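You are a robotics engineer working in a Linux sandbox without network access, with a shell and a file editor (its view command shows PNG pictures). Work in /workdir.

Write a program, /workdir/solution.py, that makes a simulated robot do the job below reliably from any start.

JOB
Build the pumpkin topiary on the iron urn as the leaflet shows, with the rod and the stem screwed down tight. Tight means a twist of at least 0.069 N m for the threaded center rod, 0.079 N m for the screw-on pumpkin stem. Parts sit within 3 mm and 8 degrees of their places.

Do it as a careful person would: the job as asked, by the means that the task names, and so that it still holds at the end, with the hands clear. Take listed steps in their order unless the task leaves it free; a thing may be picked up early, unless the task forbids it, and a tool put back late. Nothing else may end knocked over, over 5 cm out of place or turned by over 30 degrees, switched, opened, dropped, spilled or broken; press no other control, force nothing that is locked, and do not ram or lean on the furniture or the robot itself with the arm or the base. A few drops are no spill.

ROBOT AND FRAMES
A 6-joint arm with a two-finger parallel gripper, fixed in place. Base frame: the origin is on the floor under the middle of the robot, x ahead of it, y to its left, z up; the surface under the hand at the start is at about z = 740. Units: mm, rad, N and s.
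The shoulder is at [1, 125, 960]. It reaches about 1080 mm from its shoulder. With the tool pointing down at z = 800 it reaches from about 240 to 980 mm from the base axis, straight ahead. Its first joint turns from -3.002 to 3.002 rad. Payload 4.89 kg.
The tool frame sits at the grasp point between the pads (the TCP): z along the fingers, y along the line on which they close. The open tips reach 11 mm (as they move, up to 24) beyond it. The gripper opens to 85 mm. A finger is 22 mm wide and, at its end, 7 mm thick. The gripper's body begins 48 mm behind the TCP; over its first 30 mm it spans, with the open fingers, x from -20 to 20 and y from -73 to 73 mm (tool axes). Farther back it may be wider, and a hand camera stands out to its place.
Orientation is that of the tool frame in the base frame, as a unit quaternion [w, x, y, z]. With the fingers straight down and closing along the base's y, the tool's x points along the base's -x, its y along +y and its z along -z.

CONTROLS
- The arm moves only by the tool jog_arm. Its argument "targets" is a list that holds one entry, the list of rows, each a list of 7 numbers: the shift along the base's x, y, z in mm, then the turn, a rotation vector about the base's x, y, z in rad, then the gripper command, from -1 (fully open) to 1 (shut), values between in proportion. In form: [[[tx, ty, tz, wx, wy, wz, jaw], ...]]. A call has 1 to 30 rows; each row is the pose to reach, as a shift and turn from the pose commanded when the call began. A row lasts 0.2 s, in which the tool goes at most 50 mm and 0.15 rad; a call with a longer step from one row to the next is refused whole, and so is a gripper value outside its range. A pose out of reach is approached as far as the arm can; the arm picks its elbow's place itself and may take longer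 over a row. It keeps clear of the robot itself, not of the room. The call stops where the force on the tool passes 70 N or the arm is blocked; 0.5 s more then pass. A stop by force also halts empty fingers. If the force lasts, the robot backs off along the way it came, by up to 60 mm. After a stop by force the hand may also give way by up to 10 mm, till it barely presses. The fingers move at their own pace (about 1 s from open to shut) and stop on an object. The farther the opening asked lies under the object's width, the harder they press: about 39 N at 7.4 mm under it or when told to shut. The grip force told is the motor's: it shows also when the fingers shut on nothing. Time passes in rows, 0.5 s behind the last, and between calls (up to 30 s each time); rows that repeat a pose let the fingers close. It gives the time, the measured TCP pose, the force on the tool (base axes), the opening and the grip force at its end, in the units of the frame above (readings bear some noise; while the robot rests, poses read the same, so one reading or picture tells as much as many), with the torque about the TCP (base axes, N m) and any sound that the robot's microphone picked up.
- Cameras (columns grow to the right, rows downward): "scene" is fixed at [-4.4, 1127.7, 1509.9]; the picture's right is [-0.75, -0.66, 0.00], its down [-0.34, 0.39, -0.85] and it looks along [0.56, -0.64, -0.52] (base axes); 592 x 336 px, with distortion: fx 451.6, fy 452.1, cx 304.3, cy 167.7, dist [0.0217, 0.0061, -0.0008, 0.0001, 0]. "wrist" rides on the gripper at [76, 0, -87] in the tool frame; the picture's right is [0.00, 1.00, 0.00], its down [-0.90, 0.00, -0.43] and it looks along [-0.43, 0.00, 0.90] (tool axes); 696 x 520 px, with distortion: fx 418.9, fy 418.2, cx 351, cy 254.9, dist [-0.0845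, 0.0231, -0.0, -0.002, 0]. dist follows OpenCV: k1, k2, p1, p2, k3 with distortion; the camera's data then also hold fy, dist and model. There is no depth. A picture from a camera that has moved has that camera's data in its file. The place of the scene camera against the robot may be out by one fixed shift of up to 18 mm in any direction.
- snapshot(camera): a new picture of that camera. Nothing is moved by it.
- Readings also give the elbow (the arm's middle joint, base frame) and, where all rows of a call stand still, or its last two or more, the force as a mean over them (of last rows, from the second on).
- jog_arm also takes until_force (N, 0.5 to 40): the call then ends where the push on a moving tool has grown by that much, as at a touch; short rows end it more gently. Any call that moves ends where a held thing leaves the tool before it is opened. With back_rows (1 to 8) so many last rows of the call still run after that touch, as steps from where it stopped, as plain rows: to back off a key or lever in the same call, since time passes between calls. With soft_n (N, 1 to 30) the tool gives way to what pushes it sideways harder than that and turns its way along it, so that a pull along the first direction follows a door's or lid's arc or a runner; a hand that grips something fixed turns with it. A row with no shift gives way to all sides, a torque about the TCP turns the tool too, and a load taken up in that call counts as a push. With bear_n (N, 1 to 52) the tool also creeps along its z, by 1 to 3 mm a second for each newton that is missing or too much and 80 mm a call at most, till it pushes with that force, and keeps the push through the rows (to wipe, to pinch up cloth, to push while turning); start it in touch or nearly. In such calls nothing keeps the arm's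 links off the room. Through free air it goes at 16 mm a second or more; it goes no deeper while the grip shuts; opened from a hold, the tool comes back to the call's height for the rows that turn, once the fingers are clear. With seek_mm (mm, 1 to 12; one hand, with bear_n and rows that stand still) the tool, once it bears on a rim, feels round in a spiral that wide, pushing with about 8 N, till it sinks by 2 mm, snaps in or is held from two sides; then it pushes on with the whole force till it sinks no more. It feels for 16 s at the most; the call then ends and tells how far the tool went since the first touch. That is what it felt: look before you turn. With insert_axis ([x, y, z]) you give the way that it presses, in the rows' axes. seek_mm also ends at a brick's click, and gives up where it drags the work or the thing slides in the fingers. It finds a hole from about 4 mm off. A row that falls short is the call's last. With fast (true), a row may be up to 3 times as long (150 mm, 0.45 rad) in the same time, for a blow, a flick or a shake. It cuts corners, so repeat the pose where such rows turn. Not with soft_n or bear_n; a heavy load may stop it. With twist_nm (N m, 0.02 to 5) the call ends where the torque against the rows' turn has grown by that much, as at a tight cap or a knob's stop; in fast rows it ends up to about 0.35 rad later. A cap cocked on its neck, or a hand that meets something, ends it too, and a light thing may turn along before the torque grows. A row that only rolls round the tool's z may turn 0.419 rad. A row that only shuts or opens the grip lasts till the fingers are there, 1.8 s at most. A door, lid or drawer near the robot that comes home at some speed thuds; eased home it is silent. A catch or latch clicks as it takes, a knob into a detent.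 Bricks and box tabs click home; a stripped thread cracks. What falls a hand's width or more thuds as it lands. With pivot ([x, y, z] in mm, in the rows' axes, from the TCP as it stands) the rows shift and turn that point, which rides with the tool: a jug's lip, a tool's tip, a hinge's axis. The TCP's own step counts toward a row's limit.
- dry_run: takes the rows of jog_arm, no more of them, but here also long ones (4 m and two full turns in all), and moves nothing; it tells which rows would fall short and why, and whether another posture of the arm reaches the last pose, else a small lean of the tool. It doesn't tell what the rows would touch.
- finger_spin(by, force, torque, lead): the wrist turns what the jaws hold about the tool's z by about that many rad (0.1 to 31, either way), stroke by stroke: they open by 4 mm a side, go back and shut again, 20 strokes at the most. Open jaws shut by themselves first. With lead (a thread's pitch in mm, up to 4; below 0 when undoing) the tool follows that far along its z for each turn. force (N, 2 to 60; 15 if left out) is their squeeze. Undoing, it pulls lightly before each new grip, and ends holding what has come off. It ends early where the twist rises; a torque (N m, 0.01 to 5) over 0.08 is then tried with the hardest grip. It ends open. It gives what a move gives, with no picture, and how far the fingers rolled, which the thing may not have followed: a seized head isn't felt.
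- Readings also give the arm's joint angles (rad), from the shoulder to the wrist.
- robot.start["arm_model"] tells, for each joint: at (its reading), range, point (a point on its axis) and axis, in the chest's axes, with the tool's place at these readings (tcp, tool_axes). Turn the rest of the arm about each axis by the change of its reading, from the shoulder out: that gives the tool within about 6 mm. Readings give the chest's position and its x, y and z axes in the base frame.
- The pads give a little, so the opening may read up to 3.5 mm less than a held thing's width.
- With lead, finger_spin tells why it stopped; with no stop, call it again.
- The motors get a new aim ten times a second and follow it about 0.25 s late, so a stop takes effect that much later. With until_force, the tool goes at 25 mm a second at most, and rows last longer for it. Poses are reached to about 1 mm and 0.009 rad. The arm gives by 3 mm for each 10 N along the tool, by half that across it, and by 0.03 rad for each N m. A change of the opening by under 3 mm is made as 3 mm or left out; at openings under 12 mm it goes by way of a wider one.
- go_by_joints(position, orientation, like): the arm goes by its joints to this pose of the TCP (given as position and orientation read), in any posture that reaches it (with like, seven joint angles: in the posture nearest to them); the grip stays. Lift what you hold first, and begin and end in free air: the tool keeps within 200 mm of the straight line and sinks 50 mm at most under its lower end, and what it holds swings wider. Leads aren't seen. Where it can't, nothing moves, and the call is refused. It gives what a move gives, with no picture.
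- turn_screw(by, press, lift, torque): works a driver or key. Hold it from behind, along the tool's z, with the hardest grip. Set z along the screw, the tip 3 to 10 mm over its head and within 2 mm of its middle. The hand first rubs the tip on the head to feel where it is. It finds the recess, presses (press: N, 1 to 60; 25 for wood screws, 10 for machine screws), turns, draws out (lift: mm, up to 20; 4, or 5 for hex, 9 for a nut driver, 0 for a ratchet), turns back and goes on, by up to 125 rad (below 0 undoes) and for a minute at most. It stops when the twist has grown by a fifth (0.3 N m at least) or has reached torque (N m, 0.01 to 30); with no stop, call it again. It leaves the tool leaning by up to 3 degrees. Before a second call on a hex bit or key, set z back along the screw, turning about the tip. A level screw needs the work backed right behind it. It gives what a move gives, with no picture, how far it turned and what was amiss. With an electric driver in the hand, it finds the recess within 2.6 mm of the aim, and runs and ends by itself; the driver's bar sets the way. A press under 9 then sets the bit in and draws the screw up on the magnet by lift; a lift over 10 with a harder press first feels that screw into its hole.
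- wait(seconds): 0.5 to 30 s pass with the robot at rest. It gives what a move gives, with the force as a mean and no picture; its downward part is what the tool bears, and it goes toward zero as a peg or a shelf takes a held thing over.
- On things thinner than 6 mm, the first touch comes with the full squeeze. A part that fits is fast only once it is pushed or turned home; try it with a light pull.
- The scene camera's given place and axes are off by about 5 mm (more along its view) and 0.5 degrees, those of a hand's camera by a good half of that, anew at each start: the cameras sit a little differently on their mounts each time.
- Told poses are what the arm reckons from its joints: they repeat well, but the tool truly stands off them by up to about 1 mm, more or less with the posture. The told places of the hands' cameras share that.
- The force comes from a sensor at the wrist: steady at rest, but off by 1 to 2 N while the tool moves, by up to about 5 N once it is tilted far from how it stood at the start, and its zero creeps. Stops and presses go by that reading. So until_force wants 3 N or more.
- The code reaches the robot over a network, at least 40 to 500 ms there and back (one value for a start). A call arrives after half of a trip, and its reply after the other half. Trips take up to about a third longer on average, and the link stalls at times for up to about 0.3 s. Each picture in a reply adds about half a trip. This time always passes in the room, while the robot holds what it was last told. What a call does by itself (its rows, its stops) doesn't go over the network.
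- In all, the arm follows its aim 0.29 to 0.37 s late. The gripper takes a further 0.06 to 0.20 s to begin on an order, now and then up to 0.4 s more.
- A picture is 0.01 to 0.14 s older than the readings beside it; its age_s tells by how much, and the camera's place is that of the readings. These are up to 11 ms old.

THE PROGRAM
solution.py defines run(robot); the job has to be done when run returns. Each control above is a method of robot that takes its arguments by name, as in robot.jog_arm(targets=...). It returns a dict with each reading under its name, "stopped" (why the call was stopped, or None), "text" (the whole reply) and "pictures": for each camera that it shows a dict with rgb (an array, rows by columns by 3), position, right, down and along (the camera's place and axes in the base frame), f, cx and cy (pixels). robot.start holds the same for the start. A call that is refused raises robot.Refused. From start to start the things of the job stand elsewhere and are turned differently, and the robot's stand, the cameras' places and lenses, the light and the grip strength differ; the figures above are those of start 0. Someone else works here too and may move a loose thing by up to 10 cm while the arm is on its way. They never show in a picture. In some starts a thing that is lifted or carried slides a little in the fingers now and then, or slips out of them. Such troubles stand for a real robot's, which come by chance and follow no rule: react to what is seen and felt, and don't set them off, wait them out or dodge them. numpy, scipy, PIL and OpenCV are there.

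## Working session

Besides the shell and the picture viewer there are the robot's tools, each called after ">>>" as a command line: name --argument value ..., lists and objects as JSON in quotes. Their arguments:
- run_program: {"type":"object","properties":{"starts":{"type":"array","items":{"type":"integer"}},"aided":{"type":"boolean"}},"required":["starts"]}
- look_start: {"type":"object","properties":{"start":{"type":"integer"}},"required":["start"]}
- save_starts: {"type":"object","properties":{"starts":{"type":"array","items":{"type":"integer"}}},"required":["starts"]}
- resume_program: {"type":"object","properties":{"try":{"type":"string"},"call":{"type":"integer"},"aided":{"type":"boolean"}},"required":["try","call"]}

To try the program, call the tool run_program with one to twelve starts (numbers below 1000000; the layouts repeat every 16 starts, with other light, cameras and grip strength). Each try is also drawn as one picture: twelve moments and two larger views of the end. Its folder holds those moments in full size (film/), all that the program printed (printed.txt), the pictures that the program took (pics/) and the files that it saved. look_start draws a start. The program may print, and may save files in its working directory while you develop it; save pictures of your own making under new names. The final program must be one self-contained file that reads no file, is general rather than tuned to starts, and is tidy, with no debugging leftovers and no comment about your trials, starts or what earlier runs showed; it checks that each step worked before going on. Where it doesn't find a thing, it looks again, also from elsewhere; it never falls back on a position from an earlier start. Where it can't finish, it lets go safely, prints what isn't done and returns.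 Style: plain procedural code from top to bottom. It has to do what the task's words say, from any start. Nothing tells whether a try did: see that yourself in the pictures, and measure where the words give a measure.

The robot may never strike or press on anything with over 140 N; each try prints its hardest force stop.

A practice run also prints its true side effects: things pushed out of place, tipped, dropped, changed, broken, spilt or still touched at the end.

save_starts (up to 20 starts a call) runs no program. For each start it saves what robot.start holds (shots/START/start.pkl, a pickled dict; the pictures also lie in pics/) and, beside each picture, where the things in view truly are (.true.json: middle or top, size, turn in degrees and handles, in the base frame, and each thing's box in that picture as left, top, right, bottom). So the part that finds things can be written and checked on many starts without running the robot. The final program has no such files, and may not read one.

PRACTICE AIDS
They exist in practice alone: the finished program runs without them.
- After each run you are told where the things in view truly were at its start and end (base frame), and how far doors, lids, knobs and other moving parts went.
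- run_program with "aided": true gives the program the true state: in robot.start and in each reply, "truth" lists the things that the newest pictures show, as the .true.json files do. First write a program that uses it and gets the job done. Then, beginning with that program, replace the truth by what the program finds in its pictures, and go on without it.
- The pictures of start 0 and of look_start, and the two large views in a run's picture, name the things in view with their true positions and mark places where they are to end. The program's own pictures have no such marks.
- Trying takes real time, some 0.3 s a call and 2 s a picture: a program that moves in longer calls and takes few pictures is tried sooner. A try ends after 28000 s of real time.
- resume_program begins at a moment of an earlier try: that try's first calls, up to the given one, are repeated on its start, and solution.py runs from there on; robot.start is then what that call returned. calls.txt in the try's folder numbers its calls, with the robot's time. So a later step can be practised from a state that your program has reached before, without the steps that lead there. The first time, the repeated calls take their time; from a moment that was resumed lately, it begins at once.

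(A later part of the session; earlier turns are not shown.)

```bash
cd /workdir && cat src/20_plan.py src/30_see.py
```

```text
# ---------------------------------------------------------------- keeping clear

LEAFLET_WIDTH, LEAFLET_HEIGHT, LEAFLET_DEPTH = 420.0, 268.0, 200.0
LEAFLET_SLOPE = np.radians(64)


def posts(name):
    """The room that a thing takes up, as upright cylinders (x, y, radius, top)."""
    thing = state.things[name]
    radius, height = SIZE[name]
    x, y, z = thing.foot
    if name == "urn":
        return [(x, y, radius, z + height - 4), (x, y, 56, z + 14)]
    if is_upright(thing):
        return [(x, y, radius + (2 if name == "rod" else 0), z + height)]
    return [(bx, by, r, bz + r) for bx, by, bz, r in part_balls(name, thing.foot, thing.axis)]


def body_balls(q, hand):
    """Middles and radii of the balls that stand for hand, wrist and forearm."""
    p, R, at_elbow, fore_end, corner = forward(q)
    wrist = p - state.arm.hand * R[..., 2]
    links = [corner + s * (wrist - corner) for s in (-0.2, 0.2, 0.6)]
    links += [fore_end + s * (corner - fore_end) for s in (-0.15, 0.15, 0.45, 0.75)]
    links += [fore_end + s * (at_elbow - fore_end) for s in (0.1, 0.2, 0.3, 0.42, 0.55, 0.7)]
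    middles = np.concatenate([p[:, None] + hand[:, :3] @ R.transpose(0, 2, 1), np.stack(links, 1)], 1)
    return middles, np.concatenate([hand[:, 3], np.full(len(links), 46.0)])


def leaflet_gap(points):
    """The distance of points from the leaflet, a wedge on the table."""
    if state.leaflet is None:
        return np.where(np.hypot(points[..., 0], points[..., 1]) > 500, points[..., 2] - TABLE_Z - LEAFLET_HEIGHT, 999)
    middle, back = state.leaflet
    offset = points - middle
    depth, height = offset @ back, offset[..., 2]
    beside = np.abs(offset @ np.cross(UP, back)) - LEAFLET_WIDTH / 2
    face = np.max([height * np.cos(LEAFLET_SLOPE) - depth * np.sin(LEAFLET_SLOPE), -depth,
                   height - LEAFLET_HEIGHT, depth - LEAFLET_DEPTH], 0)
    return np.hypot(np.maximum(face, 0), np.maximum(beside, 0)) + np.minimum(np.maximum(face, beside), 0)


def clearance(q, hand, skip=()):
    """For each row of joint angles, the least gap between the robot and the room.

    The things named in skip may come near the hand, though not near the arm.
    """
    middles, radii = body_balls(np.atleast_2d(q), hand)
    gaps = middles[..., 2] - TABLE_Z - radii
    if skip:  # to grip, the fingertips go down to the table
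        gaps[:, :len(hand)] += np.where(hand[:, 2] > -30, 60, 0)
    gaps = np.minimum(gaps, leaflet_gap(middles) - radii - 4)
    inside = -(middles[..., :2] @ state.room[:, :2].T + state.room[:, 2]).max(-1)
    gaps = np.minimum(gaps, inside - radii - 10)
    for name in state.things:
        first = len(hand) if name in skip else 0
        for x, y, radius, top in posts(name):
            out = np.hypot(middles[:, first:, 0] - x, middles[:, first:, 1] - y) - radius
            over = middles[:, first:, 2] - top
            gap = np.hypot(np.maximum(out, 0), np.maximum(over, 0)) + np.minimum(np.maximum(out, over), 0)
            gaps[:, first:] = np.minimum(gaps[:, first:], gap - radii[first:])
    return gaps.min(1)


def present_hand():
    """The balls of the hand as it is now, with what it holds."""
    balls = hand_balls(state.reply["opening"])
    if state.held:
        balls = np.vstack([balls, part_balls(state.held.name, state.held.foot, state.held.axis)])
    return balls


def travel_cost(a, b):
    return np.linalg.norm((b - a) * [700, 600, 400, 250, 250, 100], axis=-1)


def between(a, b, step=18.0):
    return np.linspace(a, b, 2 + int(travel_cost(a, b) / step))


def way_points(q):
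    """Joint angles of poses above this one, also drawn in toward the robot and less tilted."""
    p, R = forward(q)[:2]
    inward = -unit((p - state.arm.base) * [1, 1, 0])
    upright = turn_matrix(np.cross(R[:, 2], -UP)) @ R
    places = np.array([p + rise * UP + pull * inward for rise in (0, 50, 120, 200, 280, 360) for pull in (0, 60, 160, 320)])
    found = [inverse(places, np.broadcast_to(turned, (len(places), 3, 3))) for turned in (R, upright)]
    return np.vstack([angles[slack > 0] for angles, slack in found])


def find_route(start, goal):
    """The shortest chain of way points from start to goal that keeps clear.

    Near its ends the way may be as tight as they are. If there is none, more way points are
    drawn at random and less room will do.
    """
    hand = present_hand()
    ends = np.array([start, goal])
    end_gaps = clearance(ends, hand)

    def is_clear(a, b):
        path = between(a, b)
        needed = end_gaps - 1.5 + 0.15 * travel_cost(path[:, None], ends)
        return (clearance(path, hand) >= np.minimum(needed.min(1), margin)).all()

    nodes = np.vstack([way_points(start), way_points(goal)])
    for margin in (25, 15, 4):
        usable = np.vstack([ends, nodes[clearance(nodes, hand) > margin]])
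        cost = travel_cost(usable[:, None], usable) + 20
        for _ in range(500):
            before = dijkstra(cost, indices=0, return_predecessors=True)[1]
            if before[1] < 0:
                break
            route = [1]
            while route[0]:
                route.insert(0, before[route[0]])
            blocked = next((step for step in zip(route, route[1:]) if not is_clear(*usable[list(step)])), None)
            if blocked is None:
                return usable[route]
            cost[blocked] = cost[blocked[::-1]] = np.inf
        drawn = np.repeat(ends, 40, 0) + state.random.normal(0, [0.15, 0.2, 0.3, 0.4, 0.4, 0.6], (80, 6))
        nodes = np.vstack([nodes, np.clip(drawn, JOINT_LOW, JOINT_HIGH)])
    raise Setback("no clear way for the arm")


def rate_poses(points, R, hand, skip=()):
    """For tool rotations R, each to be taken through the poses points[0], points[1] ...:
    the least clearance (far below zero if out of reach) and a cost of the posture."""
    q, slack = inverse(np.asarray(points), np.broadcast_to(R, (len(points), *R.shape)))
    slack = slack.min(0)
    gap = np.full(len(R), -999.0)
    reached = slack > 0
    if reached.any():
        gap[reached] = np.min([clearance(stage[reached], hand, skip) for stage in q], 0)
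    cost = 60 * np.maximum(0.2 - slack, 0) + 0.004 * travel_cost(joints(), q[-1])
    return gap, cost


# ---------------------------------------------------------------- moving

def joints():
    return np.array(state.reply["joint angles"])[[0, 1, 3, 4, 5, 6]]


def tool_pose():
    w, x, y, z = state.reply["orientation"]
    return np.array(state.reply["position"], float), Rotation.from_quat([x, y, z, w]).as_matrix()


def held_pose(in_hand=None):
    """The pose of the held part in the base frame."""
    in_hand = in_hand or state.held
    p, R = tool_pose()
    return pose_at(p + R @ in_hand.foot, R @ in_hand.axis)


def send(rows, **options):
    """One call of jog_arm; rows are (shift, turn) from the commanded pose."""
    targets = [[*map(float, shift), *map(float, turn), float(state.jaw)] for shift, turn in rows]
    state.reply = state.robot.jog_arm(targets=[targets], **options)
    return state.reply["stopped"]


def follow(poses, **options):
    """Goes through the tool poses, one a row, and tells why it stopped early, if it did."""
    p, R = tool_pose()
    while poses:
        count = min(len(poses), 16)
        rows = [(to - p, turn_vector(to_R @ R.T)) for to, to_R in poses[:count]]
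        p, R = poses[count - 1]
        poses = poses[count:]
        stopped = send(rows if poses else rows + rows[-1:], **options)
        if stopped:
            return stopped
        if np.linalg.norm(tool_pose()[0] - p) > 8:
            return "the arm fell short"
    return None


def line(goal, goal_R=None, step=30.0, **options):
    """Moves the tool in a straight line."""
    p, R = tool_pose()
    turn = np.zeros(3) if goal_R is None else turn_vector(goal_R @ R.T)
    count = 1 + int(max(np.linalg.norm(goal - p) / step, np.linalg.norm(turn) / 0.12))
    return follow([(p + s * (goal - p), turn_matrix(s * turn) @ R) for s in np.arange(1, count + 1) / count], **options)


def poses_along(a, b):
    """Tool poses, one a row, on the straight way between two sets of joint angles."""
    path = between(a, b, 5.0)
    p, R = forward(path)[:2]
    steps = np.maximum(np.linalg.norm(np.diff(p, axis=0), axis=1) / 42,
                       Rotation.from_matrix(R[1:] @ R[:-1].transpose(0, 2, 1)).magnitude() / 0.13)
    done = np.concatenate([[0], np.cumsum(steps)])
    marks = np.linspace(0, done[-1], 2 + int(done[-1]))[1:]
    return list(zip(*forward(np.column_stack([np.interp(marks, done, angles) for angles in path.T]))[:2]))


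def travel(goal, goal_R):
    """Moves the tool to a pose by a clear route, halting at its corners."""
    q, slack = inverse(goal, goal_R)
    if slack < -0.03:
        raise Setback("the pose is out of reach")
    route = find_route(joints(), q)
    legs = [poses_along(a, b) for a, b in zip(route, route[1:])]
    stopped = follow([pose for leg in legs for pose in leg + leg[-1:]][:-2] + [(goal, goal_R)])
    if stopped:
        raise Setback(f"stopped on the way ({stopped})")


def set_jaws(opening):
    """Drives the jaws toward an opening (0 grips with full force) and gives the opening reached."""
    state.jaw = float(np.clip(1 - 2 * opening / FULL_OPENING, -1, 1))
    send([(np.zeros(3), np.zeros(3))] * 2)
    return state.reply["opening"]


# ---------------------------------------------------------------- pictures

def to_pixels(view, points):
    local = (np.asarray(points, float) - view.place) @ view.axes
    return view.focus * local[..., :2] / np.maximum(local[..., 2:], 1e-3) + view.middle


def to_rays(view, pixels):
    flat = (np.reshape(pixels, (-1, 2)) - view.middle) / view.focus
    return unit(np.column_stack([flat, np.ones(len(flat))]) @ view.axes.T)


def to_level(view, pixels, z):
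    """Where the rays through these pixels meet the level z."""
    rays = to_rays(view, pixels)
    return view.place + rays * ((z - view.place[2]) / np.minimum(rays[:, 2:], -1e-3))


def sample(image, pixels, outside=0.0):
    return map_coordinates(image, [pixels[..., 1], pixels[..., 0]], order=1, cval=outside, output=float)


def disc(radius):
    return cv2.getStructuringElement(cv2.MORPH_ELLIPSE, (2 * int(radius) + 1,) * 2)


def table_tint(red, blue, light):
    """The table's tint: the greenest of the tints that fill a good part of the picture."""
    lit = (light > np.percentile(light, 90) - 0.7) & (blue > -0.4)
    counts, red_edges, blue_edges = np.histogram2d(red[lit], blue[lit], 100, [(-0.5, 0.5)] * 2)
    counts = cv2.GaussianBlur(counts, (0, 0), 1.2)
    peaks = np.argwhere((counts == cv2.dilate(counts, np.ones((5, 5)))) & (counts > 0.15 * counts.max()))
    i, j = peaks[np.argmin(peaks[:, 0])]
    return red_edges[i] + 0.005, blue_edges[j] + 0.005


def make_view(picture, tint=None):
    """A picture without distortion, its camera, and each pixel's redness, blueness and lightness.

    All three are logarithms, taken against the table, so light and colour cast cancel.
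    """
    view = SimpleNamespace(focus=picture["f"], middle=np.array([picture["cx"], picture["cy"]]))
    view.place = np.array(picture["position"], float)
    view.axes = np.column_stack([picture["right"], picture["down"], picture["along"]])
    lens, ideal = (np.array([[view.focus, 0, picture["cx"]], [0, fy, picture["cy"]], [0, 0, 1.0]])
                   for fy in (picture["fy"], view.focus))
    maps = cv2.initUndistortRectifyMap(lens, np.array(picture["dist"], float), None, ideal,
                                       picture["rgb"].shape[1::-1], cv2.CV_32FC1)
    view.rgb = cv2.remap(picture["rgb"].astype(np.float32), *maps, cv2.INTER_LINEAR, borderMode=cv2.BORDER_REPLICATE)
    logs = np.log(cv2.GaussianBlur(view.rgb, (0, 0), 0.8) + 8)
    red, blue, light = logs[..., 0] - logs[..., 1], logs[..., 2] - logs[..., 1], logs[..., 1]
    view.tint = tint or table_tint(red, blue, light)
    view.red, view.blue = red - view.tint[0], blue - view.tint[1]
    alike = (np.abs(view.red) < 0.045) & (np.abs(view.blue) < 0.08) & (light > np.percentile(light, 90) - 1.0)
    view.light = light - (np.median(light[alike]) if alike.mean() > 0.02 else np.percentile(light, 80))
    view.table = cv2.medianBlur((alike & (view.light > -0.6)).astype(np.uint8), 5)
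    view.hidden = np.zeros(light.shape, bool)
    return view


def colour_mask(view, name):
    red, blue, light = view.red, view.blue, view.light
    if name in ("orange", "red"):
        mask = red > 0.42
    elif name in ("green", "urn"):
        mask = (blue < -0.28) & (red < 0.14)
    elif name == "blue":
        mask = blue > 0.2
    elif name == "white":
        mask = (red > 0.06) & (red < 0.18) & (blue > -0.1) & (blue < 0.15) & (light > -0.6)
    elif name == "holder":
        mask = (red > 0.18) & (red < 0.42) & (blue < -0.12) & (light > -0.6)
    else:
        mask = (red > 0.15) & (red < 0.5) & (blue < -0.08) & (light < -0.55)
    return cv2.morphologyEx((mask & ~view.hidden).astype(np.uint8), cv2.MORPH_OPEN, disc(1))


# For each thing: redness and blueness, the height of its coloured part, and that part's
# area seen from above and from the side.
LOOKS = {
    "urn": (0.04, -0.52, 72, 5500, 0), "holder": (0.26, -0.23, 28, 3600, 1500),
    "orange": (0.68, -0.44, 22, 2500, 2000), "green": (-0.14, -0.55, 5, 2200, 400),
    "white": (0.11, 0.03, 19, 1850, 1500), "red": (1.04, -0.17, 5, 1750, 350),
    "blue": (-0.04, 0.42, 16, 1300, 1050), "stem": (0.27, -0.17, 11, 560, 480),
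}


def blobs(view, name):
    """Patches of this thing's colour and size that lie on the table, best first."""
    red, blue, height, top_area, side_area = LOOKS[name]
    count, labels, stats, _ = cv2.connectedComponentsWithStats(colour_mask(view, name))
    found = []
    for label in 1 + np.flatnonzero(stats[1:, cv2.CC_STAT_AREA] >= 12):
        left, top, width, depth = stats[label, :4]
        pixels = np.argwhere(labels[top:top + depth, left:left + width] == label)[:, ::-1] + [left, top]
        hull = cv2.convexHull(pixels.astype(np.int32))[:, 0]
        moments = cv2.moments(hull)
        if moments["m00"] == 0:
            continue
        point = to_level(view, np.array([moments["m10"], moments["m01"]]) / moments["m00"], TABLE_Z + height)[0]
        sight = point - view.place
        scale, steep = sight @ view.axes[:, 2] / view.focus, -unit(sight)[2]
        area = (moments["m00"] + (width + depth) * 0.8) * scale ** 2 * (unit(sight) @ view.axes[:, 2])
        flat = name in ("urn", "holder", "green", "red")
        expected = (top_area * steep + side_area * np.sqrt(1 - steep ** 2) if flat
                    else side_area + (top_area - side_area) * steep ** 2)
        size = area / max(expected, 1.0)
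        at = pixels[:, 1], pixels[:, 0]
        tint_miss = np.hypot((np.median(view.red[at]) - red) / 0.08, (np.median(view.blue[at]) - blue) / 0.12)
        if not (0.35 < size < 1.7 and tint_miss < (3.5 if red > 0.5 else 1.8) and scale * view.focus < 2500):
            continue
        distance = cv2.distanceTransform(cv2.fillConvexPoly(np.ones(labels.shape, np.uint8), hull, 0), cv2.DIST_L2, 3)
        gap = max(14 if name == "urn" else 5, 2 * scale)
        band = (np.abs(distance * scale - gap - 6) < max(6, scale)) & ~view.hidden
        around = view.table[band].mean() if band.any() else 0.0
        if around > 0.3:
            found.append(SimpleNamespace(point=point, pixels=pixels, size=size, around=around,
                                         score=around - abs(np.log(size)) - 0.1 * tint_miss))
    return sorted(found, key=lambda blob: -blob.score)
```

```bash
cd /workdir && cat src/32_fit.py src/35_room.py
```

```text
# ---------------------------------------------------------------- fitting outlines

def barrel(radius, height):
    return [[(height * s, radius * r) for low, r in ((0.0, 0.5), (0.07, 0.79), (0.2, 0.92), (0.4, 0.98))
             for s in (low, 1 - low)]]


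# Each thing's shape as convex pieces, each given by its rings (height, radius).
# Of the urn only the moss counts; of the rod in its holder, what sticks out.
ROD_TOP, ROD_STUD = [(127.3, 5.9), (130.5, 3.8)], [(130.5, 2.9), (139.2, 2.9), (140.6, 2.0)]
SHAPE = {
    "urn": [[(71.0, 40.8)]],
    "rod": [[(0, 5.9), *ROD_TOP], ROD_STUD], "stored rod": [[(30, 6.1), *ROD_TOP], ROD_STUD],
    "stem": [[(0, 12.3), (4, 10.8)], [(4, 10.8), (9, 9.0)], [(9, 9.0), (16, 8.1)], [(16, 8.1), (31, 7.6)]],
    "orange": barrel(29, 44), "white": barrel(25.3, 38), "blue": barrel(21, 32),
    "green": [[(0, 21), (3, 28.4), (5, 28.4), (9, 21)]], "red": [[(0, 20), (3, 25.5), (5, 25.5), (9, 20)]],
}
MOUTH = {"orange": [[(44, 8.4)]], "white": [[(38, 8.6)]], "blue": [[(31.7, 8.4)]]}  # the rim of a pumpkin's hole
CIRCLE = level(np.arange(48) * np.pi / 24)
ALONG_TABLE = [[20.0, 0, 0], [0, 20.0, 0]]


def ramp(values, low, high):
    return np.clip((values - low) / (high - low), 0, 1)


def likeness(view, name):
    """How well each pixel has the thing's colour, from 0 to 1."""
    red, blue, light = view.red, view.blue, view.light
    if name in ("orange", "red"):
        return ramp(red, 0.15, 0.6)
    if name in ("green", "urn"):
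        return ramp(blue, -0.08, -0.45) * ramp(red, 0.35, 0.2)
    if name == "blue":
        return ramp(blue, 0.0, 0.3)
    if name == "white":
        return ramp(red, 0.01, 0.09) * ramp(light, -1.0, -0.4) * ramp(blue, -0.2, -0.08)
    return ramp(red, 0.05, 0.25) * ramp(light, 0.3, -0.3)


def outline(view, rings, pose):
    """The corners of a piece's outline in the picture, and the outward normals of its sides."""
    across = unit(np.cross(pose.axis, [0.6, -0.48, 0.64]))
    circle = CIRCLE @ [across, np.cross(pose.axis, across), pose.axis]
    pixels = to_pixels(view, np.vstack([pose.foot + s * pose.axis + r * circle for s, r in rings]))
    corners = pixels[cv2.convexHull(pixels.astype(np.float32), returnPoints=False)[:, 0]]
    sides = np.roll(corners, -1, 0) - corners
    return corners, unit(sides[:, ::-1] * [1, -1])


def outside(view, pieces, pose, pixels):
    """How far, in pixels, these pixels lie outside the shape's outline."""
    return np.min([(pixels @ normals.T - dot(corners, normals)).max(1)
                   for corners, normals in (outline(view, rings, pose) for rings in pieces)], 0)


def cover(view, outlines, margin=0):
    """The pixels within any of these convex outlines."""
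    mask = np.zeros(view.hidden.shape, np.uint8)
    for corners in outlines:
        cv2.fillConvexPoly(mask, cv2.convexHull(np.clip(corners, -3000, 3000).round().astype(np.int32)), 1)
    return cv2.dilate(mask, disc(margin)) > 0


def silhouette(view, name, pose, margin=0):
    return cover(view, [outline(view, rings, pose)[0] for rings in SHAPE[name]], margin)


def find_edges(view, signal, pieces, pose, reach):
    """Pixels within reach of the outline where the signal falls off outward.

    A signal of several channels may change either way. Also gives how many points of the
    outline were in sight, and how many there are.
    """
    points, normals = [], []
    for rings in pieces:
        corners, side_normals = outline(view, rings, pose)
        closed = np.vstack([corners, corners[:1]])
        along = np.concatenate([[0], np.cumsum(np.linalg.norm(np.diff(closed, axis=0), axis=1))])
        marks = np.linspace(0, along[-1], int(np.clip(along[-1] / 2, 40, 300)), endpoint=False)
        points.append(np.column_stack([np.interp(marks, along, values) for values in closed.T]))
        normals.append(side_normals[np.searchsorted(along, marks, "right") - 1])
    points, normals = np.vstack(points), np.vstack(normals)
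    outer = outside(view, pieces, pose, points + normals) > 0.5
    in_sight = outer & (sample(view.hidden.view(np.uint8), points, 1.0) < 0.5)
    offsets = np.arange(-reach - 2, reach + 2.1, 0.5)
    paths = points[in_sight, None] + offsets[:, None] * normals[in_sight, None]
    falls = [-2 * gaussian_filter1d(sample(channel, paths, np.nan), 1.5, axis=1, order=1) for channel in signal]
    fall = np.nan_to_num(falls[0] if len(falls) == 1 else np.linalg.norm(falls, axis=0))
    fall *= sample(view.hidden.view(np.uint8), paths) < 0.5
    best = np.argmax(fall * np.exp(-0.5 * (offsets / reach) ** 2), 1)
    peak = fall[np.arange(len(best)), best]
    weights = np.maximum(fall - 0.6 * peak[:, None], 0) * (np.abs(np.arange(len(offsets)) - best[:, None]) < 5)
    found = peak > 0.04
    pixels = (weights[found, :, None] * paths[found]).sum(1) / weights[found].sum(1)[:, None]
    return SimpleNamespace(pixels=pixels, in_sight=in_sight.sum(), total=outer.sum())


def edge_signals(view, name, pose, mm, fine):
    """Each outline of the thing, with the signal that falls off across it."""
    if "rod" in name or (name == "stem" and fine):
        return [(SHAPE[name], np.moveaxis(view.rgb, 2, 0) / np.percentile(view.rgb[::4, ::4], 75))]
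    alike = likeness(view, name)
    if name not in MOUTH or unit(view.place - pose.foot - SIZE[name][1] * pose.axis) @ pose.axis < 0.3:
        return [(SHAPE[name], [alike])]
    hole = ramp(cv2.dilate(view.light, disc(2.5 / mm)) - view.light, 0.05, 0.4) if name == "white" else -alike
    return [(SHAPE[name], [alike]), (MOUTH[name], [hole])]


def fit(view, name, guess, shifts, turns=(), reach=10.0):
    """The pose near guess whose outline fits the picture.

    The rows of shifts and turns are the ways in which it may differ, each as long as is likely.
    The result tells which share of the outline is in sight, and which share of that is matched.
    """
    ways = np.array([[*shift, 0, 0, 0] for shift in shifts] + [[0, 0, 0, *turn] for turn in turns] + [[0] * 6])
    half = SHAPE[name][-1][-1][0] / 2 if name not in STACK else SIZE[name][1] / 2
    mm = np.linalg.norm(guess.foot + half * guess.axis - view.place) / view.focus
    rough = max(0.8, (1.0 if name in STACK else 0.3) / mm)  # lobes and leaves make an outline rough

    def posed(amounts):
        change = amounts @ ways
        axis = turn_matrix(change[3:]) @ guess.axis
        return pose_at(guess.foot + change[:3] + half * (guess.axis - axis), axis)

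    def misses(amounts):  # the last amount is the blur that widens or narrows the whole outline
        pose = posed(amounts)
        return np.concatenate([outside(view, pieces, pose, found.pixels) - amounts[-1] * blur
                               for (pieces, _), found, blur in zip(signals, edges, (0.7, -0.7))]) / rough

    amounts, nudges = np.zeros(len(ways)), 0.01 * np.eye(len(ways))
    for stage, band in enumerate((reach, reach / 2, min(reach / 2, 3.0 if name in STACK else 1.5))):
        band = max(band / mm, 3.0)
        signals = edge_signals(view, name, guess, mm, stage == 2)
        edges = [find_edges(view, signal, pieces, posed(amounts), band) for pieces, signal in signals]
        for _ in range(4):
            miss = misses(amounts)
            slope = np.array([misses(amounts + nudge) - miss for nudge in nudges]) / 0.01
            weights = 40 / max(len(miss), 40) / (1 + (miss / max(1.0, band / rough / 4)) ** 2)
            amounts -= np.linalg.solve(slope * weights @ slope.T + np.eye(len(ways)), slope * weights @ miss + amounts)
    pose = posed(amounts)
    pose.edges = edges[0].pixels
    pose.seen = edges[0].in_sight / max(edges[0].total, 1)
    good = np.split(np.abs(misses(amounts)) < 2, [len(pose.edges)])
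    pose.match = np.mean([part.sum() / max(found.in_sight, 10) for part, found in zip(good, edges)])
    return pose


# ---------------------------------------------------------------- the room

CELL = 5.0
GRID = np.stack(np.meshgrid(*[np.arange(-1400, 1400, CELL)] * 2, [TABLE_Z], indexing="ij"), -1)[:, :, 0]


def note_table(view):
    """Adds what the view shows of the table top to the map; the walls lie outside of it."""
    count, labels, stats, _ = cv2.connectedComponentsWithStats(cv2.morphologyEx(view.table, cv2.MORPH_OPEN, disc(3)))
    if count < 2:
        return
    table = labels == 1 + np.argmax(stats[1:, cv2.CC_STAT_AREA])
    paper = colour_mask(view, "white")
    pixels = to_pixels(view, GRID)
    facing = unit(GRID - view.place) @ view.axes[:, 2] > 0.6
    state.table_map |= facing & (sample(table.astype(np.uint8), pixels) > 0.5)
    state.paper_map |= facing & (sample(paper, pixels) > 0.5)
    outline = cv2.convexHull(GRID[state.table_map][:, :2].astype(np.float32))[:, 0]
    state.room = ConvexHull(np.vstack([outline, state.start_room])).equations
    state.table_edges = ConvexHull(outline).equations


def find_leaflet():
    """The middle of the leaflet's lower edge and the way it leans back, or None.

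    That edge is as long as the leaflet is wide, with paper behind it and bare table
    before it and at both ends.
    """
    table = state.table_map.astype(np.float32)
    paper = (state.paper_map & ~state.table_map).astype(np.float32)
    size, half = len(table), int(LEAFLET_WIDTH / 2 / CELL)
    best, best_score = None, 2.2
    for degrees in np.arange(0, 360, 1.5):
        back = level(np.radians(degrees))
        side = np.cross(UP, back)
        warp = np.array([[side[1], back[1], 0], [side[0], back[0], 0]])
        warp[:, 2] = (size / 2) * (1 - warp[:, :2].sum(1))
        bare, white = (cv2.warpAffine(layer, warp, (size, size), flags=cv2.INTER_LINEAR | cv2.WARP_INVERSE_MAP)
                       for layer in (table, paper))

        def mean(layer, depth, width, behind, beside=0):
            return np.roll(cv2.blur(layer, (width, depth)), (-behind, -beside), (0, 1))

        ends = mean(bare, 9, 5, 4, half + 3) + mean(bare, 9, 5, 4, -half - 3)
        score = mean(bare, 5, 2 * half + 1, -3) + mean(white - bare, 5, 2 * half + 1, 2) + ends / 2
        row, column = np.unravel_index(np.argmax(score), score.shape)
        if score[row, column] > best_score:
            best_score = score[row, column]
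            best = on_table(CELL * ((row - 0.5 - size / 2) * back + (column - size / 2) * side)), back
    return best


def viewpoint(point, distance, heading=None, tilt=np.radians(17), sight=np.radians(17)):
    """A tool pose, or None, whose camera sees the point from that far, sight off the fingers' line.

    Heading and tilt are wishes; where tilt equals sight, the camera is straight over the point.
    """
    headings, tilts = (a.ravel() for a in np.meshgrid(HEADINGS[::2], np.radians(np.arange(-42, 49, 6))))
    R = lean(headings, tilts)
    p = point - R @ (CAMERA_MOUNT + distance * np.array([-np.sin(sight), 0, np.cos(sight)]))
    gap, cost = rate_poses([p], R, present_hand())
    cost = cost + 40 * np.abs(tilts - tilt) + np.where(gap > 26, 0, np.inf)
    if heading is not None:
        cost += 40 * np.abs(np.sin((headings - heading) / 2))
    best = np.argmin(cost)
    return (p[best], R[best]) if np.isfinite(cost[best]) else None
```

```bash
cd /workdir && cat src/38_look.py
```

```text
# ---------------------------------------------------------------- finding the things

# The height of a part's middle when it lies on its side, and how its top end dips.
LYING = {"stem": (10.1, 0.137), "rod": (6.0, 0.0), "orange": (29.0, 0.0), "white": (25.0, 0.0), "blue": (21.0, 0.0)}
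STORED_HEIGHT = 5.0  # of the rod's foot in its holder


def place_camera(view, mount):
    """Sets the hand camera where it truly sits: mount is its offset from the TCP and its twist."""
    view.place = view.tcp + view.told_axes @ mount[:3]
    view.axes = view.told_axes @ turn_matrix(mount[3:] / 100)
    return view


def hand_view(picture):
    """A picture of the hand camera as a view, with what the fingers hide."""
    view = make_view(picture, state.tint)
    view.tcp, R = tool_pose()
    view.told_axes = view.axes
    place_camera(view, state.mount)
    half, tip = state.reply["opening"] / 2, tip_reach(state.reply["opening"])
    pad = [(x, y, z) for x in (-11, 11) for y in (half, half + 8) for z in (tip, tip - 38)]
    links = [(x, y, z) for x in (-12, 12) for y, z in ((half + 2, tip - 25), (half + 13, tip - 23), (half + 2, -45))]
    levers = [(x, y, z) for x in (-14, 14) for y, z in ((half + 4, tip - 40), (half + 32, tip - 40), (72, -62), (half + 4, -62))]
    view.hidden = cover(view, [to_pixels(view, view.tcp + np.multiply(piece, [1, side, 1]) @ R.T)
                               for piece in (pad, links, levers) for side in (-1, 1)], 3)
    return view


def look():
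    return hand_view(state.robot.snapshot(camera="wrist")["pictures"]["wrist"])


def lying_pose(name, point, heading):
    rise, dip = LYING[name]
    axis = np.cos(dip) * level(heading) - np.sin(dip) * UP
    return pose_at(on_table(point, rise) - SIZE[name][1] / 2 * axis, axis)


def fit_on_table(view, name, guess, reach=10.0):
    return fit(view, name, guess, ALONG_TABLE, [] if is_upright(guess) else [0.4 * UP], reach)


def resting_guesses(view, name, blob):
    """The part standing at the blob, and lying there in the way that covers the blob best."""
    guesses = [pose_at(on_table(blob.point))]
    if name not in LYING:
        return guesses

    def stray(pose):
        middle = np.vstack([outline(view, rings, pose)[0] for rings in SHAPE[name]])
        moments = cv2.moments(cv2.convexHull(middle.astype(np.float32)))
        shift = np.array([moments["m10"], moments["m01"]]) / moments["m00"] - to_pixels(view, blob.point)
        return np.abs(outside(view, SHAPE[name], pose, rim + shift)).mean()

    rim = cv2.convexHull(blob.pixels.astype(np.int32))[:, 0]
    lying = [lying_pose(name, blob.point, heading) for heading in HEADINGS[::3]]
    if name in MOUTH:  # both ends are alike: call the nearer one the top
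        lying = [pose for pose in lying if pose.axis @ (view.place - blob.point) >= 0]
    best = min(lying, key=stray)
    return guesses + [best]


def is_free_table(point):
    edges = state.table_edges
    return (edges[:, :2] @ point[:2] + edges[:, 2]).max() < 20 and (state.leaflet is None or leaflet_gap(point) > 5)


def sight_stored_rod(view):
    """The rod's pose in its holder as this view shows it, or None."""
    holder = sight(view, "holder") or state.things.get("holder")
    if holder is None:
        return None
    starts = [holder.foot + STORED_HEIGHT * UP + shift for shift in (np.zeros(3), *(7 * CIRCLE[::12]))]
    pose = max((fit(view, "stored rod", pose_at(foot), ALONG_TABLE, reach=6) for foot in starts), key=lambda p: p.match)
    return pose if pose.match > 0.75 and pose.seen > 0.7 else None


def sight(view, name):
    """The thing's pose on the table as this view shows it, or None."""
    if name == "rod":
        return sight_stored_rod(view)
    found = [blob for blob in blobs(view, name) if is_free_table(on_table(blob.point, 5))][:3]
    if name == "holder":
        return next((pose_at(on_table(blob.point)) for blob in found if blob.size > 0.65 and blob.around > 0.45), None)
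    poses = [fit_on_table(view, name, guess) for blob in found for guess in resting_guesses(view, name, blob)]
    poses = [pose for pose in poses if pose.match > (0.72 if name == "stem" else 0.62) and pose.seen > 0.6]
    return max(poses, key=lambda pose: pose.match + 0.1 * (is_upright(pose) and name in MOUTH), default=None)


def seat_of(name):
    return state.things["urn"].foot + SEAT_HEIGHT[name] * UP


def note(name, pose):
    """Notes where a thing is; what is mounted goes with the urn, and the holder with the rod."""
    state.things[name] = pose
    if name == "urn":
        state.things.update({part: pose_at(seat_of(part)) for part in state.mounted})
    if name == "rod" and is_upright(pose) and name not in state.mounted:
        state.things["holder"] = pose_at(on_table(pose.foot))


def loose_things():
    busy = state.mounted + ([state.held.name] if state.held else [])
    return [name for name in ("urn", "holder", *PARTS) if name not in busy]


def note_things(view):
    """Notes the loose things that the view shows for the first time, or in a new place."""
    for name in loose_things():
        pose, known = sight(view, name), state.things.get(name)
        if pose and (known is None or np.linalg.norm(middle_of(name, pose) - middle_of(name, known)) > 15):
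            note(name, pose)


def shown(view):
    """The cells of the table that the view shows well."""
    blocked = view.hidden.copy()
    for name, thing in state.things.items():
        if name in ("urn", "holder") or name in state.mounted:
            radius, height = SIZE[name]
            blocked |= cover(view, [outline(view, [(0, radius), (height, radius)], thing)[0]])
    free = cv2.erode((~blocked).view(np.uint8), disc(14), borderValue=0)
    sights = GRID - view.place
    return (sample(free, to_pixels(view, GRID)) > 0.5) & (unit(sights)[..., 2] < -0.6) & (sights @ view.axes[:, 2] > 0)


def scene_hints():
    """Where the fixed camera sees the things, roughly."""
    view = make_view(state.robot.snapshot(camera="scene")["pictures"]["scene"])
    note_table(view)
    found = {name: [blob.point for blob in blobs(view, name) if is_free_table(on_table(blob.point, 5))] for name in LOOKS}
    return {name: on_table(points[0]) for name, points in found.items() if points}


def search(names, near):
    """Looks over the table, outward from near, until these things and the leaflet are found."""
    unseen = np.ones(GRID.shape[:2], bool)
    in_reach = np.linalg.norm(GRID[..., :2] - state.arm.base[:2], axis=-1) < 1150
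    for _ in range(24):
        missing = [name for name in names if name not in state.things]
        if not missing and state.leaflet is not None:
            return
        edges = state.table_edges
        table = in_reach & ((GRID[..., :2] @ edges[:, :2].T + edges[:, 2]).max(-1) < -10)
        if state.leaflet is not None:
            table &= leaflet_gap(GRID + 5 * UP) > 0
        if (unseen & table).sum() < 100:
            unseen[:] = True
        distance = np.linalg.norm(GRID - near, axis=-1)
        worth = cv2.blur((unseen & table) * np.exp(-distance / 200), (41, 41))
        point = GRID[np.unravel_index(np.argmax(worth), worth.shape)]
        unseen &= np.linalg.norm(GRID - point, axis=-1) > 70
        pose = viewpoint(point, 450)
        if pose is None:
            continue
        travel(*pose)
        view = look()
        if not state.held:
            state.tint = view.tint
            note_table(view)
            state.leaflet = state.leaflet or find_leaflet()
        note_things(view)
        unseen &= ~shown(view)
    missing = [NAME[name] for name in names if name not in state.things] + ["leaflet"] * (state.leaflet is None)
    if missing:
        raise Setback("not found: " + ", ".join(missing))


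def survey():
    """Maps the table and finds the leaflet and all things."""
    hints = scene_hints()
    middle = np.median(list(hints.values()), 0) if hints else on_table(tool_pose()[0])
    search(list(SIZE), middle)


def calibrate():
    """Finds how the hand camera sits on its mount, from views of the moss from all sides."""
    def misses(values, views):
        moss = pose_at(values[6:])
        return [outside(place_camera(view, values[:6]), SHAPE["urn"], moss, view.edges) for view in views]

    for _ in range(3):
        views = []
        for turn, tilt, distance in ((60, 0, 180), (180, 0, 300), (180, 0, 180), (300, 0, 180), (300, 42, 200), (200, 30, 320)):
            moss = seat_of("rod")
            heading = heading_of(moss - state.arm.base) + np.radians(turn)
            pose = viewpoint(moss, distance, heading, np.radians(tilt), np.radians(29))
            if pose is None:
                continue
            travel(*pose)
            view = look()
            urn = fit_on_table(view, "urn", state.things["urn"])
            if urn.match < 0.6:
                find_urn(view)
                break
            view.edges = urn.edges
            views.append(view)
        else:
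            start = np.concatenate([state.mount, state.things["urn"].foot])
            likely = np.array([4, 4, 4, 0.7, 0.7, 0.7, 10, 10, 0.3])
            values = least_squares(lambda x: np.concatenate([*misses(x, views), 3 * (x - start) / likely]),
                                   start, loss="soft_l1", f_scale=0.7).x
            if len(views) > 3 and max(np.median(np.abs(miss)) for miss in misses(values, views)) < 1.0:
                state.mount = values[:6]
                note("urn", pose_at(on_table(values[6:])))
                return
    raise Setback("the hand camera's views don't agree")


def find_urn(view):
    """Measures the urn's place anew, looks for it if it has gone, and tells how far it has moved."""
    before = state.things["urn"]
    hidden = view.hidden
    for name in state.mounted:
        view.hidden = view.hidden | silhouette(view, name, state.things[name], 2)
    if state.held:
        view.hidden = view.hidden | silhouette(view, state.held.name, held_pose(), 5)
    urn = fit_on_table(view, "urn", before, 6)
    view.hidden = hidden
    if urn.seen < 0.3:
        return 0.0
    if urn.match < 0.55:
        for name in ("urn", *state.mounted):
            del state.things[name]
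        note_things(view)
        search(["urn"], before.foot)
        return np.inf
    moved = np.linalg.norm(urn.foot - before.foot)
    note("urn", urn if moved > 2.5 else pose_at((urn.foot + before.foot) / 2))
    return moved


def look_at_urn(heading=None, tilt=np.radians(20)):
    """A view of the urn from above, past what the hand holds, once the urn stands still in it."""
    for _ in range(4):
        pose = viewpoint(seat_of("rod"), 330 if state.mounted else 290, heading, tilt, np.radians(9))
        if pose is None:
            raise Setback("no view of the urn")
        travel(*pose)
        view = look()
        if find_urn(view) < 8:
            return view
    raise Setback("the urn keeps moving")
```

```bash
cd /workdir && cat src/50_handle.py
```

```text
# ---------------------------------------------------------------- gripping and carrying

# For each part: its width between the pads, how far from its foot it is held, and the least,
# best and greatest tilt of the hand when it goes onto the urn. The pumpkins and collars need
# a tilt, so that the rod passes the hand's body and camera.
GRIP = {
    "rod": (12.0, 104.0, (-50, 0, 56)), "stem": (16.5, 26.5, (-52, 50, 57)),
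    "orange": (58.0, 22.0, (49, 50, 58)), "green": (58.0, 4.5, (34, 41, 58)), "white": (50.0, 19.0, (34, 41, 58)),
    "red": (52.0, 4.5, (34, 41, 58)), "blue": (42.0, 16.0, (34, 41, 58)),
}
GRIP_TILTS = np.radians([-42, -35, -28, -20, -10, 0, 10, 20, 28, 35, 41, 46, 50, 57])
JAW_ROOM = 22.0  # how much wider than a part the jaws are as they go round it
LIFT = 60.0
HOVER = 12.0  # how far a part's foot stays over the tip that it is to go onto


def grip_place(name, pose, R):
    """Where the TCP goes to hold the part near the ends of the pads, clear of the table."""
    width, along = GRIP[name][:2]
    tip = tip_reach(width)
    p = pose.foot + along * pose.axis - R[..., 2] * (tip - 13)
    lowest = p[..., 2] + R[..., 2, 2] * tip - np.abs(R[..., 2, 0]) * PAD_HALF_WIDTH
    return p + np.maximum(TABLE_Z + 1.8 - lowest, 0)[..., None] * UP


def in_tool(pose, p, R):
    return pose_at((pose.foot - p) @ R, pose.axis @ R)


def upright_tilt(axis):
    """The hand's tilt at which a part with this axis in the tool frame stands upright."""
    return np.arctan2(axis[..., 0], -axis[..., 2])


def stand_up(in_hand, R):
    """The tool rotation(s) next to R in which the held part stands upright."""
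    return turn_matrix(np.cross(R @ in_hand.axis, UP)) @ R


def mounting_places(name, in_hand, R):
    """The TCP's places with the part on its seat, over the tip, and higher still."""
    tip = state.things["urn"].foot + UP * (SIZE["urn"][1] if name == "rod" else SEAT_HEIGHT["rod"] + SIZE["rod"][1])
    over = tip + HOVER * UP - R @ in_hand.foot
    return seat_of(name) - R @ in_hand.foot, over, over + 20 * UP


def free_turns(free):
    """For each heading, how far the hand can turn clockwise through free ones."""
    steps = np.cumprod([np.roll(free, k) for k in range(len(free))], 0).sum(0)
    return (steps - 1) * HEADINGS[1]


def choose_mounting(name, in_hand):
    """The best tool rotation for putting the part on the urn when it is held this way, or None."""
    least, _, greatest = np.radians(GRIP[name][2])
    tilt = upright_tilt(in_hand.axis)
    if not least - 0.06 < tilt < greatest + 0.06:
        return None
    R = stand_up(in_hand, lean(HEADINGS, tilt))
    below = [part for part in ("urn", *PARTS) if part != "rod" or name in ("rod", "stem")]
    gap, cost = rate_poses(mounting_places(name, in_hand, R), R, hand_balls(GRIP[name][0] + 10),
                           [part for part in below if part in ("urn", name, *state.mounted)])
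    free = gap > 5
    if name not in STACK:
        cost = cost - 10 * np.minimum(free_turns(free), FIRST_TURN)
    return R[np.argmax(np.where(free, np.minimum(gap, 25) - cost, -np.inf))] if free.any() else None


def choose_grip(name, pose, to_mount):
    """The best tool rotation for taking the part, or None; to_mount asks that it can be mounted so."""
    headings = HEADINGS if is_upright(pose) else heading_of(pose.axis) + np.array([0, np.pi])
    heading, tilt = (a.ravel() for a in np.meshgrid(headings, GRIP_TILTS))
    R = lean(heading, tilt)
    least, best, greatest = np.radians(GRIP[name][2])
    upright = upright_tilt(pose.axis @ R)
    if to_mount:
        R, tilt, upright = (a[(least < upright) & (upright < greatest)] for a in (R, tilt, upright))
    if not len(R):
        return None
    p = grip_place(name, pose, R)
    gap, cost = rate_poses([p, p + LIFT * UP], R, hand_balls(min(GRIP[name][0] + JAW_ROOM, FULL_OPENING)), [name])
    dislike = np.minimum(np.abs(upright - best), 0.5) if to_mount else 0.3 * np.abs(tilt) + (np.abs(upright) > 1.0)
    score = np.where(gap > 5, np.minimum(gap, 25) - cost - 30 * dislike, -np.inf)
    while np.isfinite(score.max()):
        i = np.argmax(score)
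        if not to_mount or choose_mounting(name, in_tool(pose, p[i], R[i])) is not None:
            return R[i]
        score[np.abs(upright - upright[i]) < 0.01] = -np.inf
    return None


def can_take_in_turn(name, pose, to_mount):
    """Whether the part can be taken from this pose once the parts before it are mounted."""
    things, mounted = state.things, state.mounted
    state.mounted = list(PARTS[:PARTS.index(name)])
    state.things = things | {part: pose_at(seat_of(part)) for part in state.mounted}
    R = choose_grip(name, pose, to_mount)
    state.things, state.mounted = things, mounted
    return R is not None


def rise(height):
    """Goes straight up, as far as the arm reaches."""
    p, R = tool_pose()
    while height > 5 and inverse(p + height * UP, R)[1] < -0.05:
        height -= 10
    return line(p + height * UP)


def check_grip(name):
    if abs(state.reply["opening"] - GRIP[name][0]) > 5:
        raise Setback(f"the {NAME[name]} is not between the pads")


def take(name, R):
    """Grips the part with this tool rotation and lifts it; False if it wasn't where it had been seen."""
    planned = state.things[name]
    set_jaws(GRIP[name][0] + JAW_ROOM)
    travel(grip_place(name, planned, R) + LIFT * UP, R)
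    view = look()
    note_things(view)
    pose = sight(view, name)
    if pose is None:
        del state.things[name]
        search([name], on_table(planned.foot))
        return False
    note(name, pose)
    if np.linalg.norm(pose.foot - planned.foot) > 6 or pose.axis @ planned.axis < 0.98:
        return False
    R = turn_matrix(UP * np.cross(planned.axis, pose.axis)[2]) @ R
    p = grip_place(name, pose, R)
    line(p + (LIFT - 8) * UP, R)
    if line(p, R, step=5, until_force=6):
        raise Setback(f"the hand met something on its way down to the {NAME[name]}")
    set_jaws(0)
    check_grip(name)
    taken = in_tool(pose, *tool_pose())
    taken = pose_at(taken.foot * [1, 0, 1], unit(taken.axis * [1, 0, 1]))  # the jaws centre it
    state.held = SimpleNamespace(name=name, foot=taken.foot, axis=taken.axis, taken=taken)
    del state.things[name]
    if rise(LIFT):
        raise Setback(f"the {NAME[name]} did not come up")
    return True


def check_hold(view):
    """Measures how the part sits in the fingers now, and tells how far its foot has shifted."""
    held = state.held
    check_grip(held.name)
    p, R = tool_pose()
    shifts, turns = np.diag([3.0, 0.7, 3.0]) @ R.T, np.diag([0.015, 0.04, 0.015]) @ R.T
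    pose = max((fit(view, held.name, held_pose(held.taken), shifts, turns, reach) for reach in (5, 14)),
               key=lambda pose: pose.match)
    if pose.match < 0.55:
        raise Setback(f"the {NAME[held.name]} sits askew in the fingers")
    now = in_tool(pose, p, R)
    shift = np.linalg.norm(now.foot - held.foot)
    held.foot, held.axis = now.foot, now.axis
    return shift


def free_spots(name, near):
    """Places on the table with room round them, nearest first."""
    spots = GRID[::9, ::9].reshape(-1, 3)
    edges = state.table_edges
    radius = np.linalg.norm(spots[:, :2] - state.arm.base[:2], axis=1)
    room = np.minimum(-(spots[:, :2] @ edges[:, :2].T + edges[:, 2]).max(1) - 30, leaflet_gap(spots) - 30)
    for other in state.things:
        for x, y, post_radius, _ in posts(other):
            room = np.minimum(room, np.hypot(spots[:, 0] - x, spots[:, 1] - y) - post_radius)
    spots = spots[(room > max(SIZE[name][0], SIZE[name][1] / 2) + 45) & (radius > 380) & (radius < 800)]
    return spots[np.argsort(np.linalg.norm(spots - near, axis=1))]


def release(width):
    set_jaws(width + 14)
    state.held = None


def put_down():
    """Sets the held part on the table, upright if it can, where it can be taken for mounting."""
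    held, name = state.held, state.held.name
    tilt = upright_tilt(held.axis)
    stands = name != "rod" and (-0.76 < tilt < 1.05 or name not in LYING)
    if not stands:
        tilt -= np.sign(tilt) * (np.pi / 2 + LYING[name][1])
    R = lean(HEADINGS[::3], tilt)
    if stands:
        R = stand_up(held, R)
    spots = free_spots(name, on_table(tool_pose()[0]))
    for choosy, spot in [(True, spot) for spot in spots[:40]] + [(False, spot) for spot in spots]:
        poses = [pose_at(spot) if stands else lying_pose(name, spot, heading) for heading in heading_of(R @ held.axis)]
        p = np.array([pose.foot for pose in poses]) - R @ held.foot
        gap, cost = rate_poses([p, p + LIFT * UP], R, hand_balls(GRIP[name][0] + 14), [name])
        options = [i for i in np.argsort(cost) if gap[i] > 15][:1 if stands else None]
        best = next((i for i in options if not choosy or can_take_in_turn(name, poses[i], True)), None)
        if best is not None:
            break
    else:
        raise Setback(f"no room to put the {NAME[name]} down")
    travel(p[best] + LIFT * UP, R[best])
    if not line(p[best] + 14 * UP, R[best], step=5, until_force=5):
        line(p[best] - 8 * UP, R[best], step=1.5, until_force=3.5)
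    release(GRIP[name][0])
    note(name, poses[best])
    rise(LIFT)


def locate(name):
    if name not in state.things:
        search([name], scene_hints().get(name, on_table(tool_pose()[0])))
    return state.things[name]


def shift_part(name):
    """Takes the part in any grip and sets it down in a handier place."""
    R = choose_grip(name, state.things[name], False)
    if R is None:
        raise Setback(f"the {NAME[name]} is out of reach")
    if take(name, R):
        put_down()


def fetch(name):
    """Takes the part in a grip in which it can be mounted."""
    for _ in range(8):
        R = choose_grip(name, locate(name), True)
        if R is None:
            shift_part(name)
        elif take(name, R):
            return
    raise Setback(f"the {NAME[name]} could not be taken")
```

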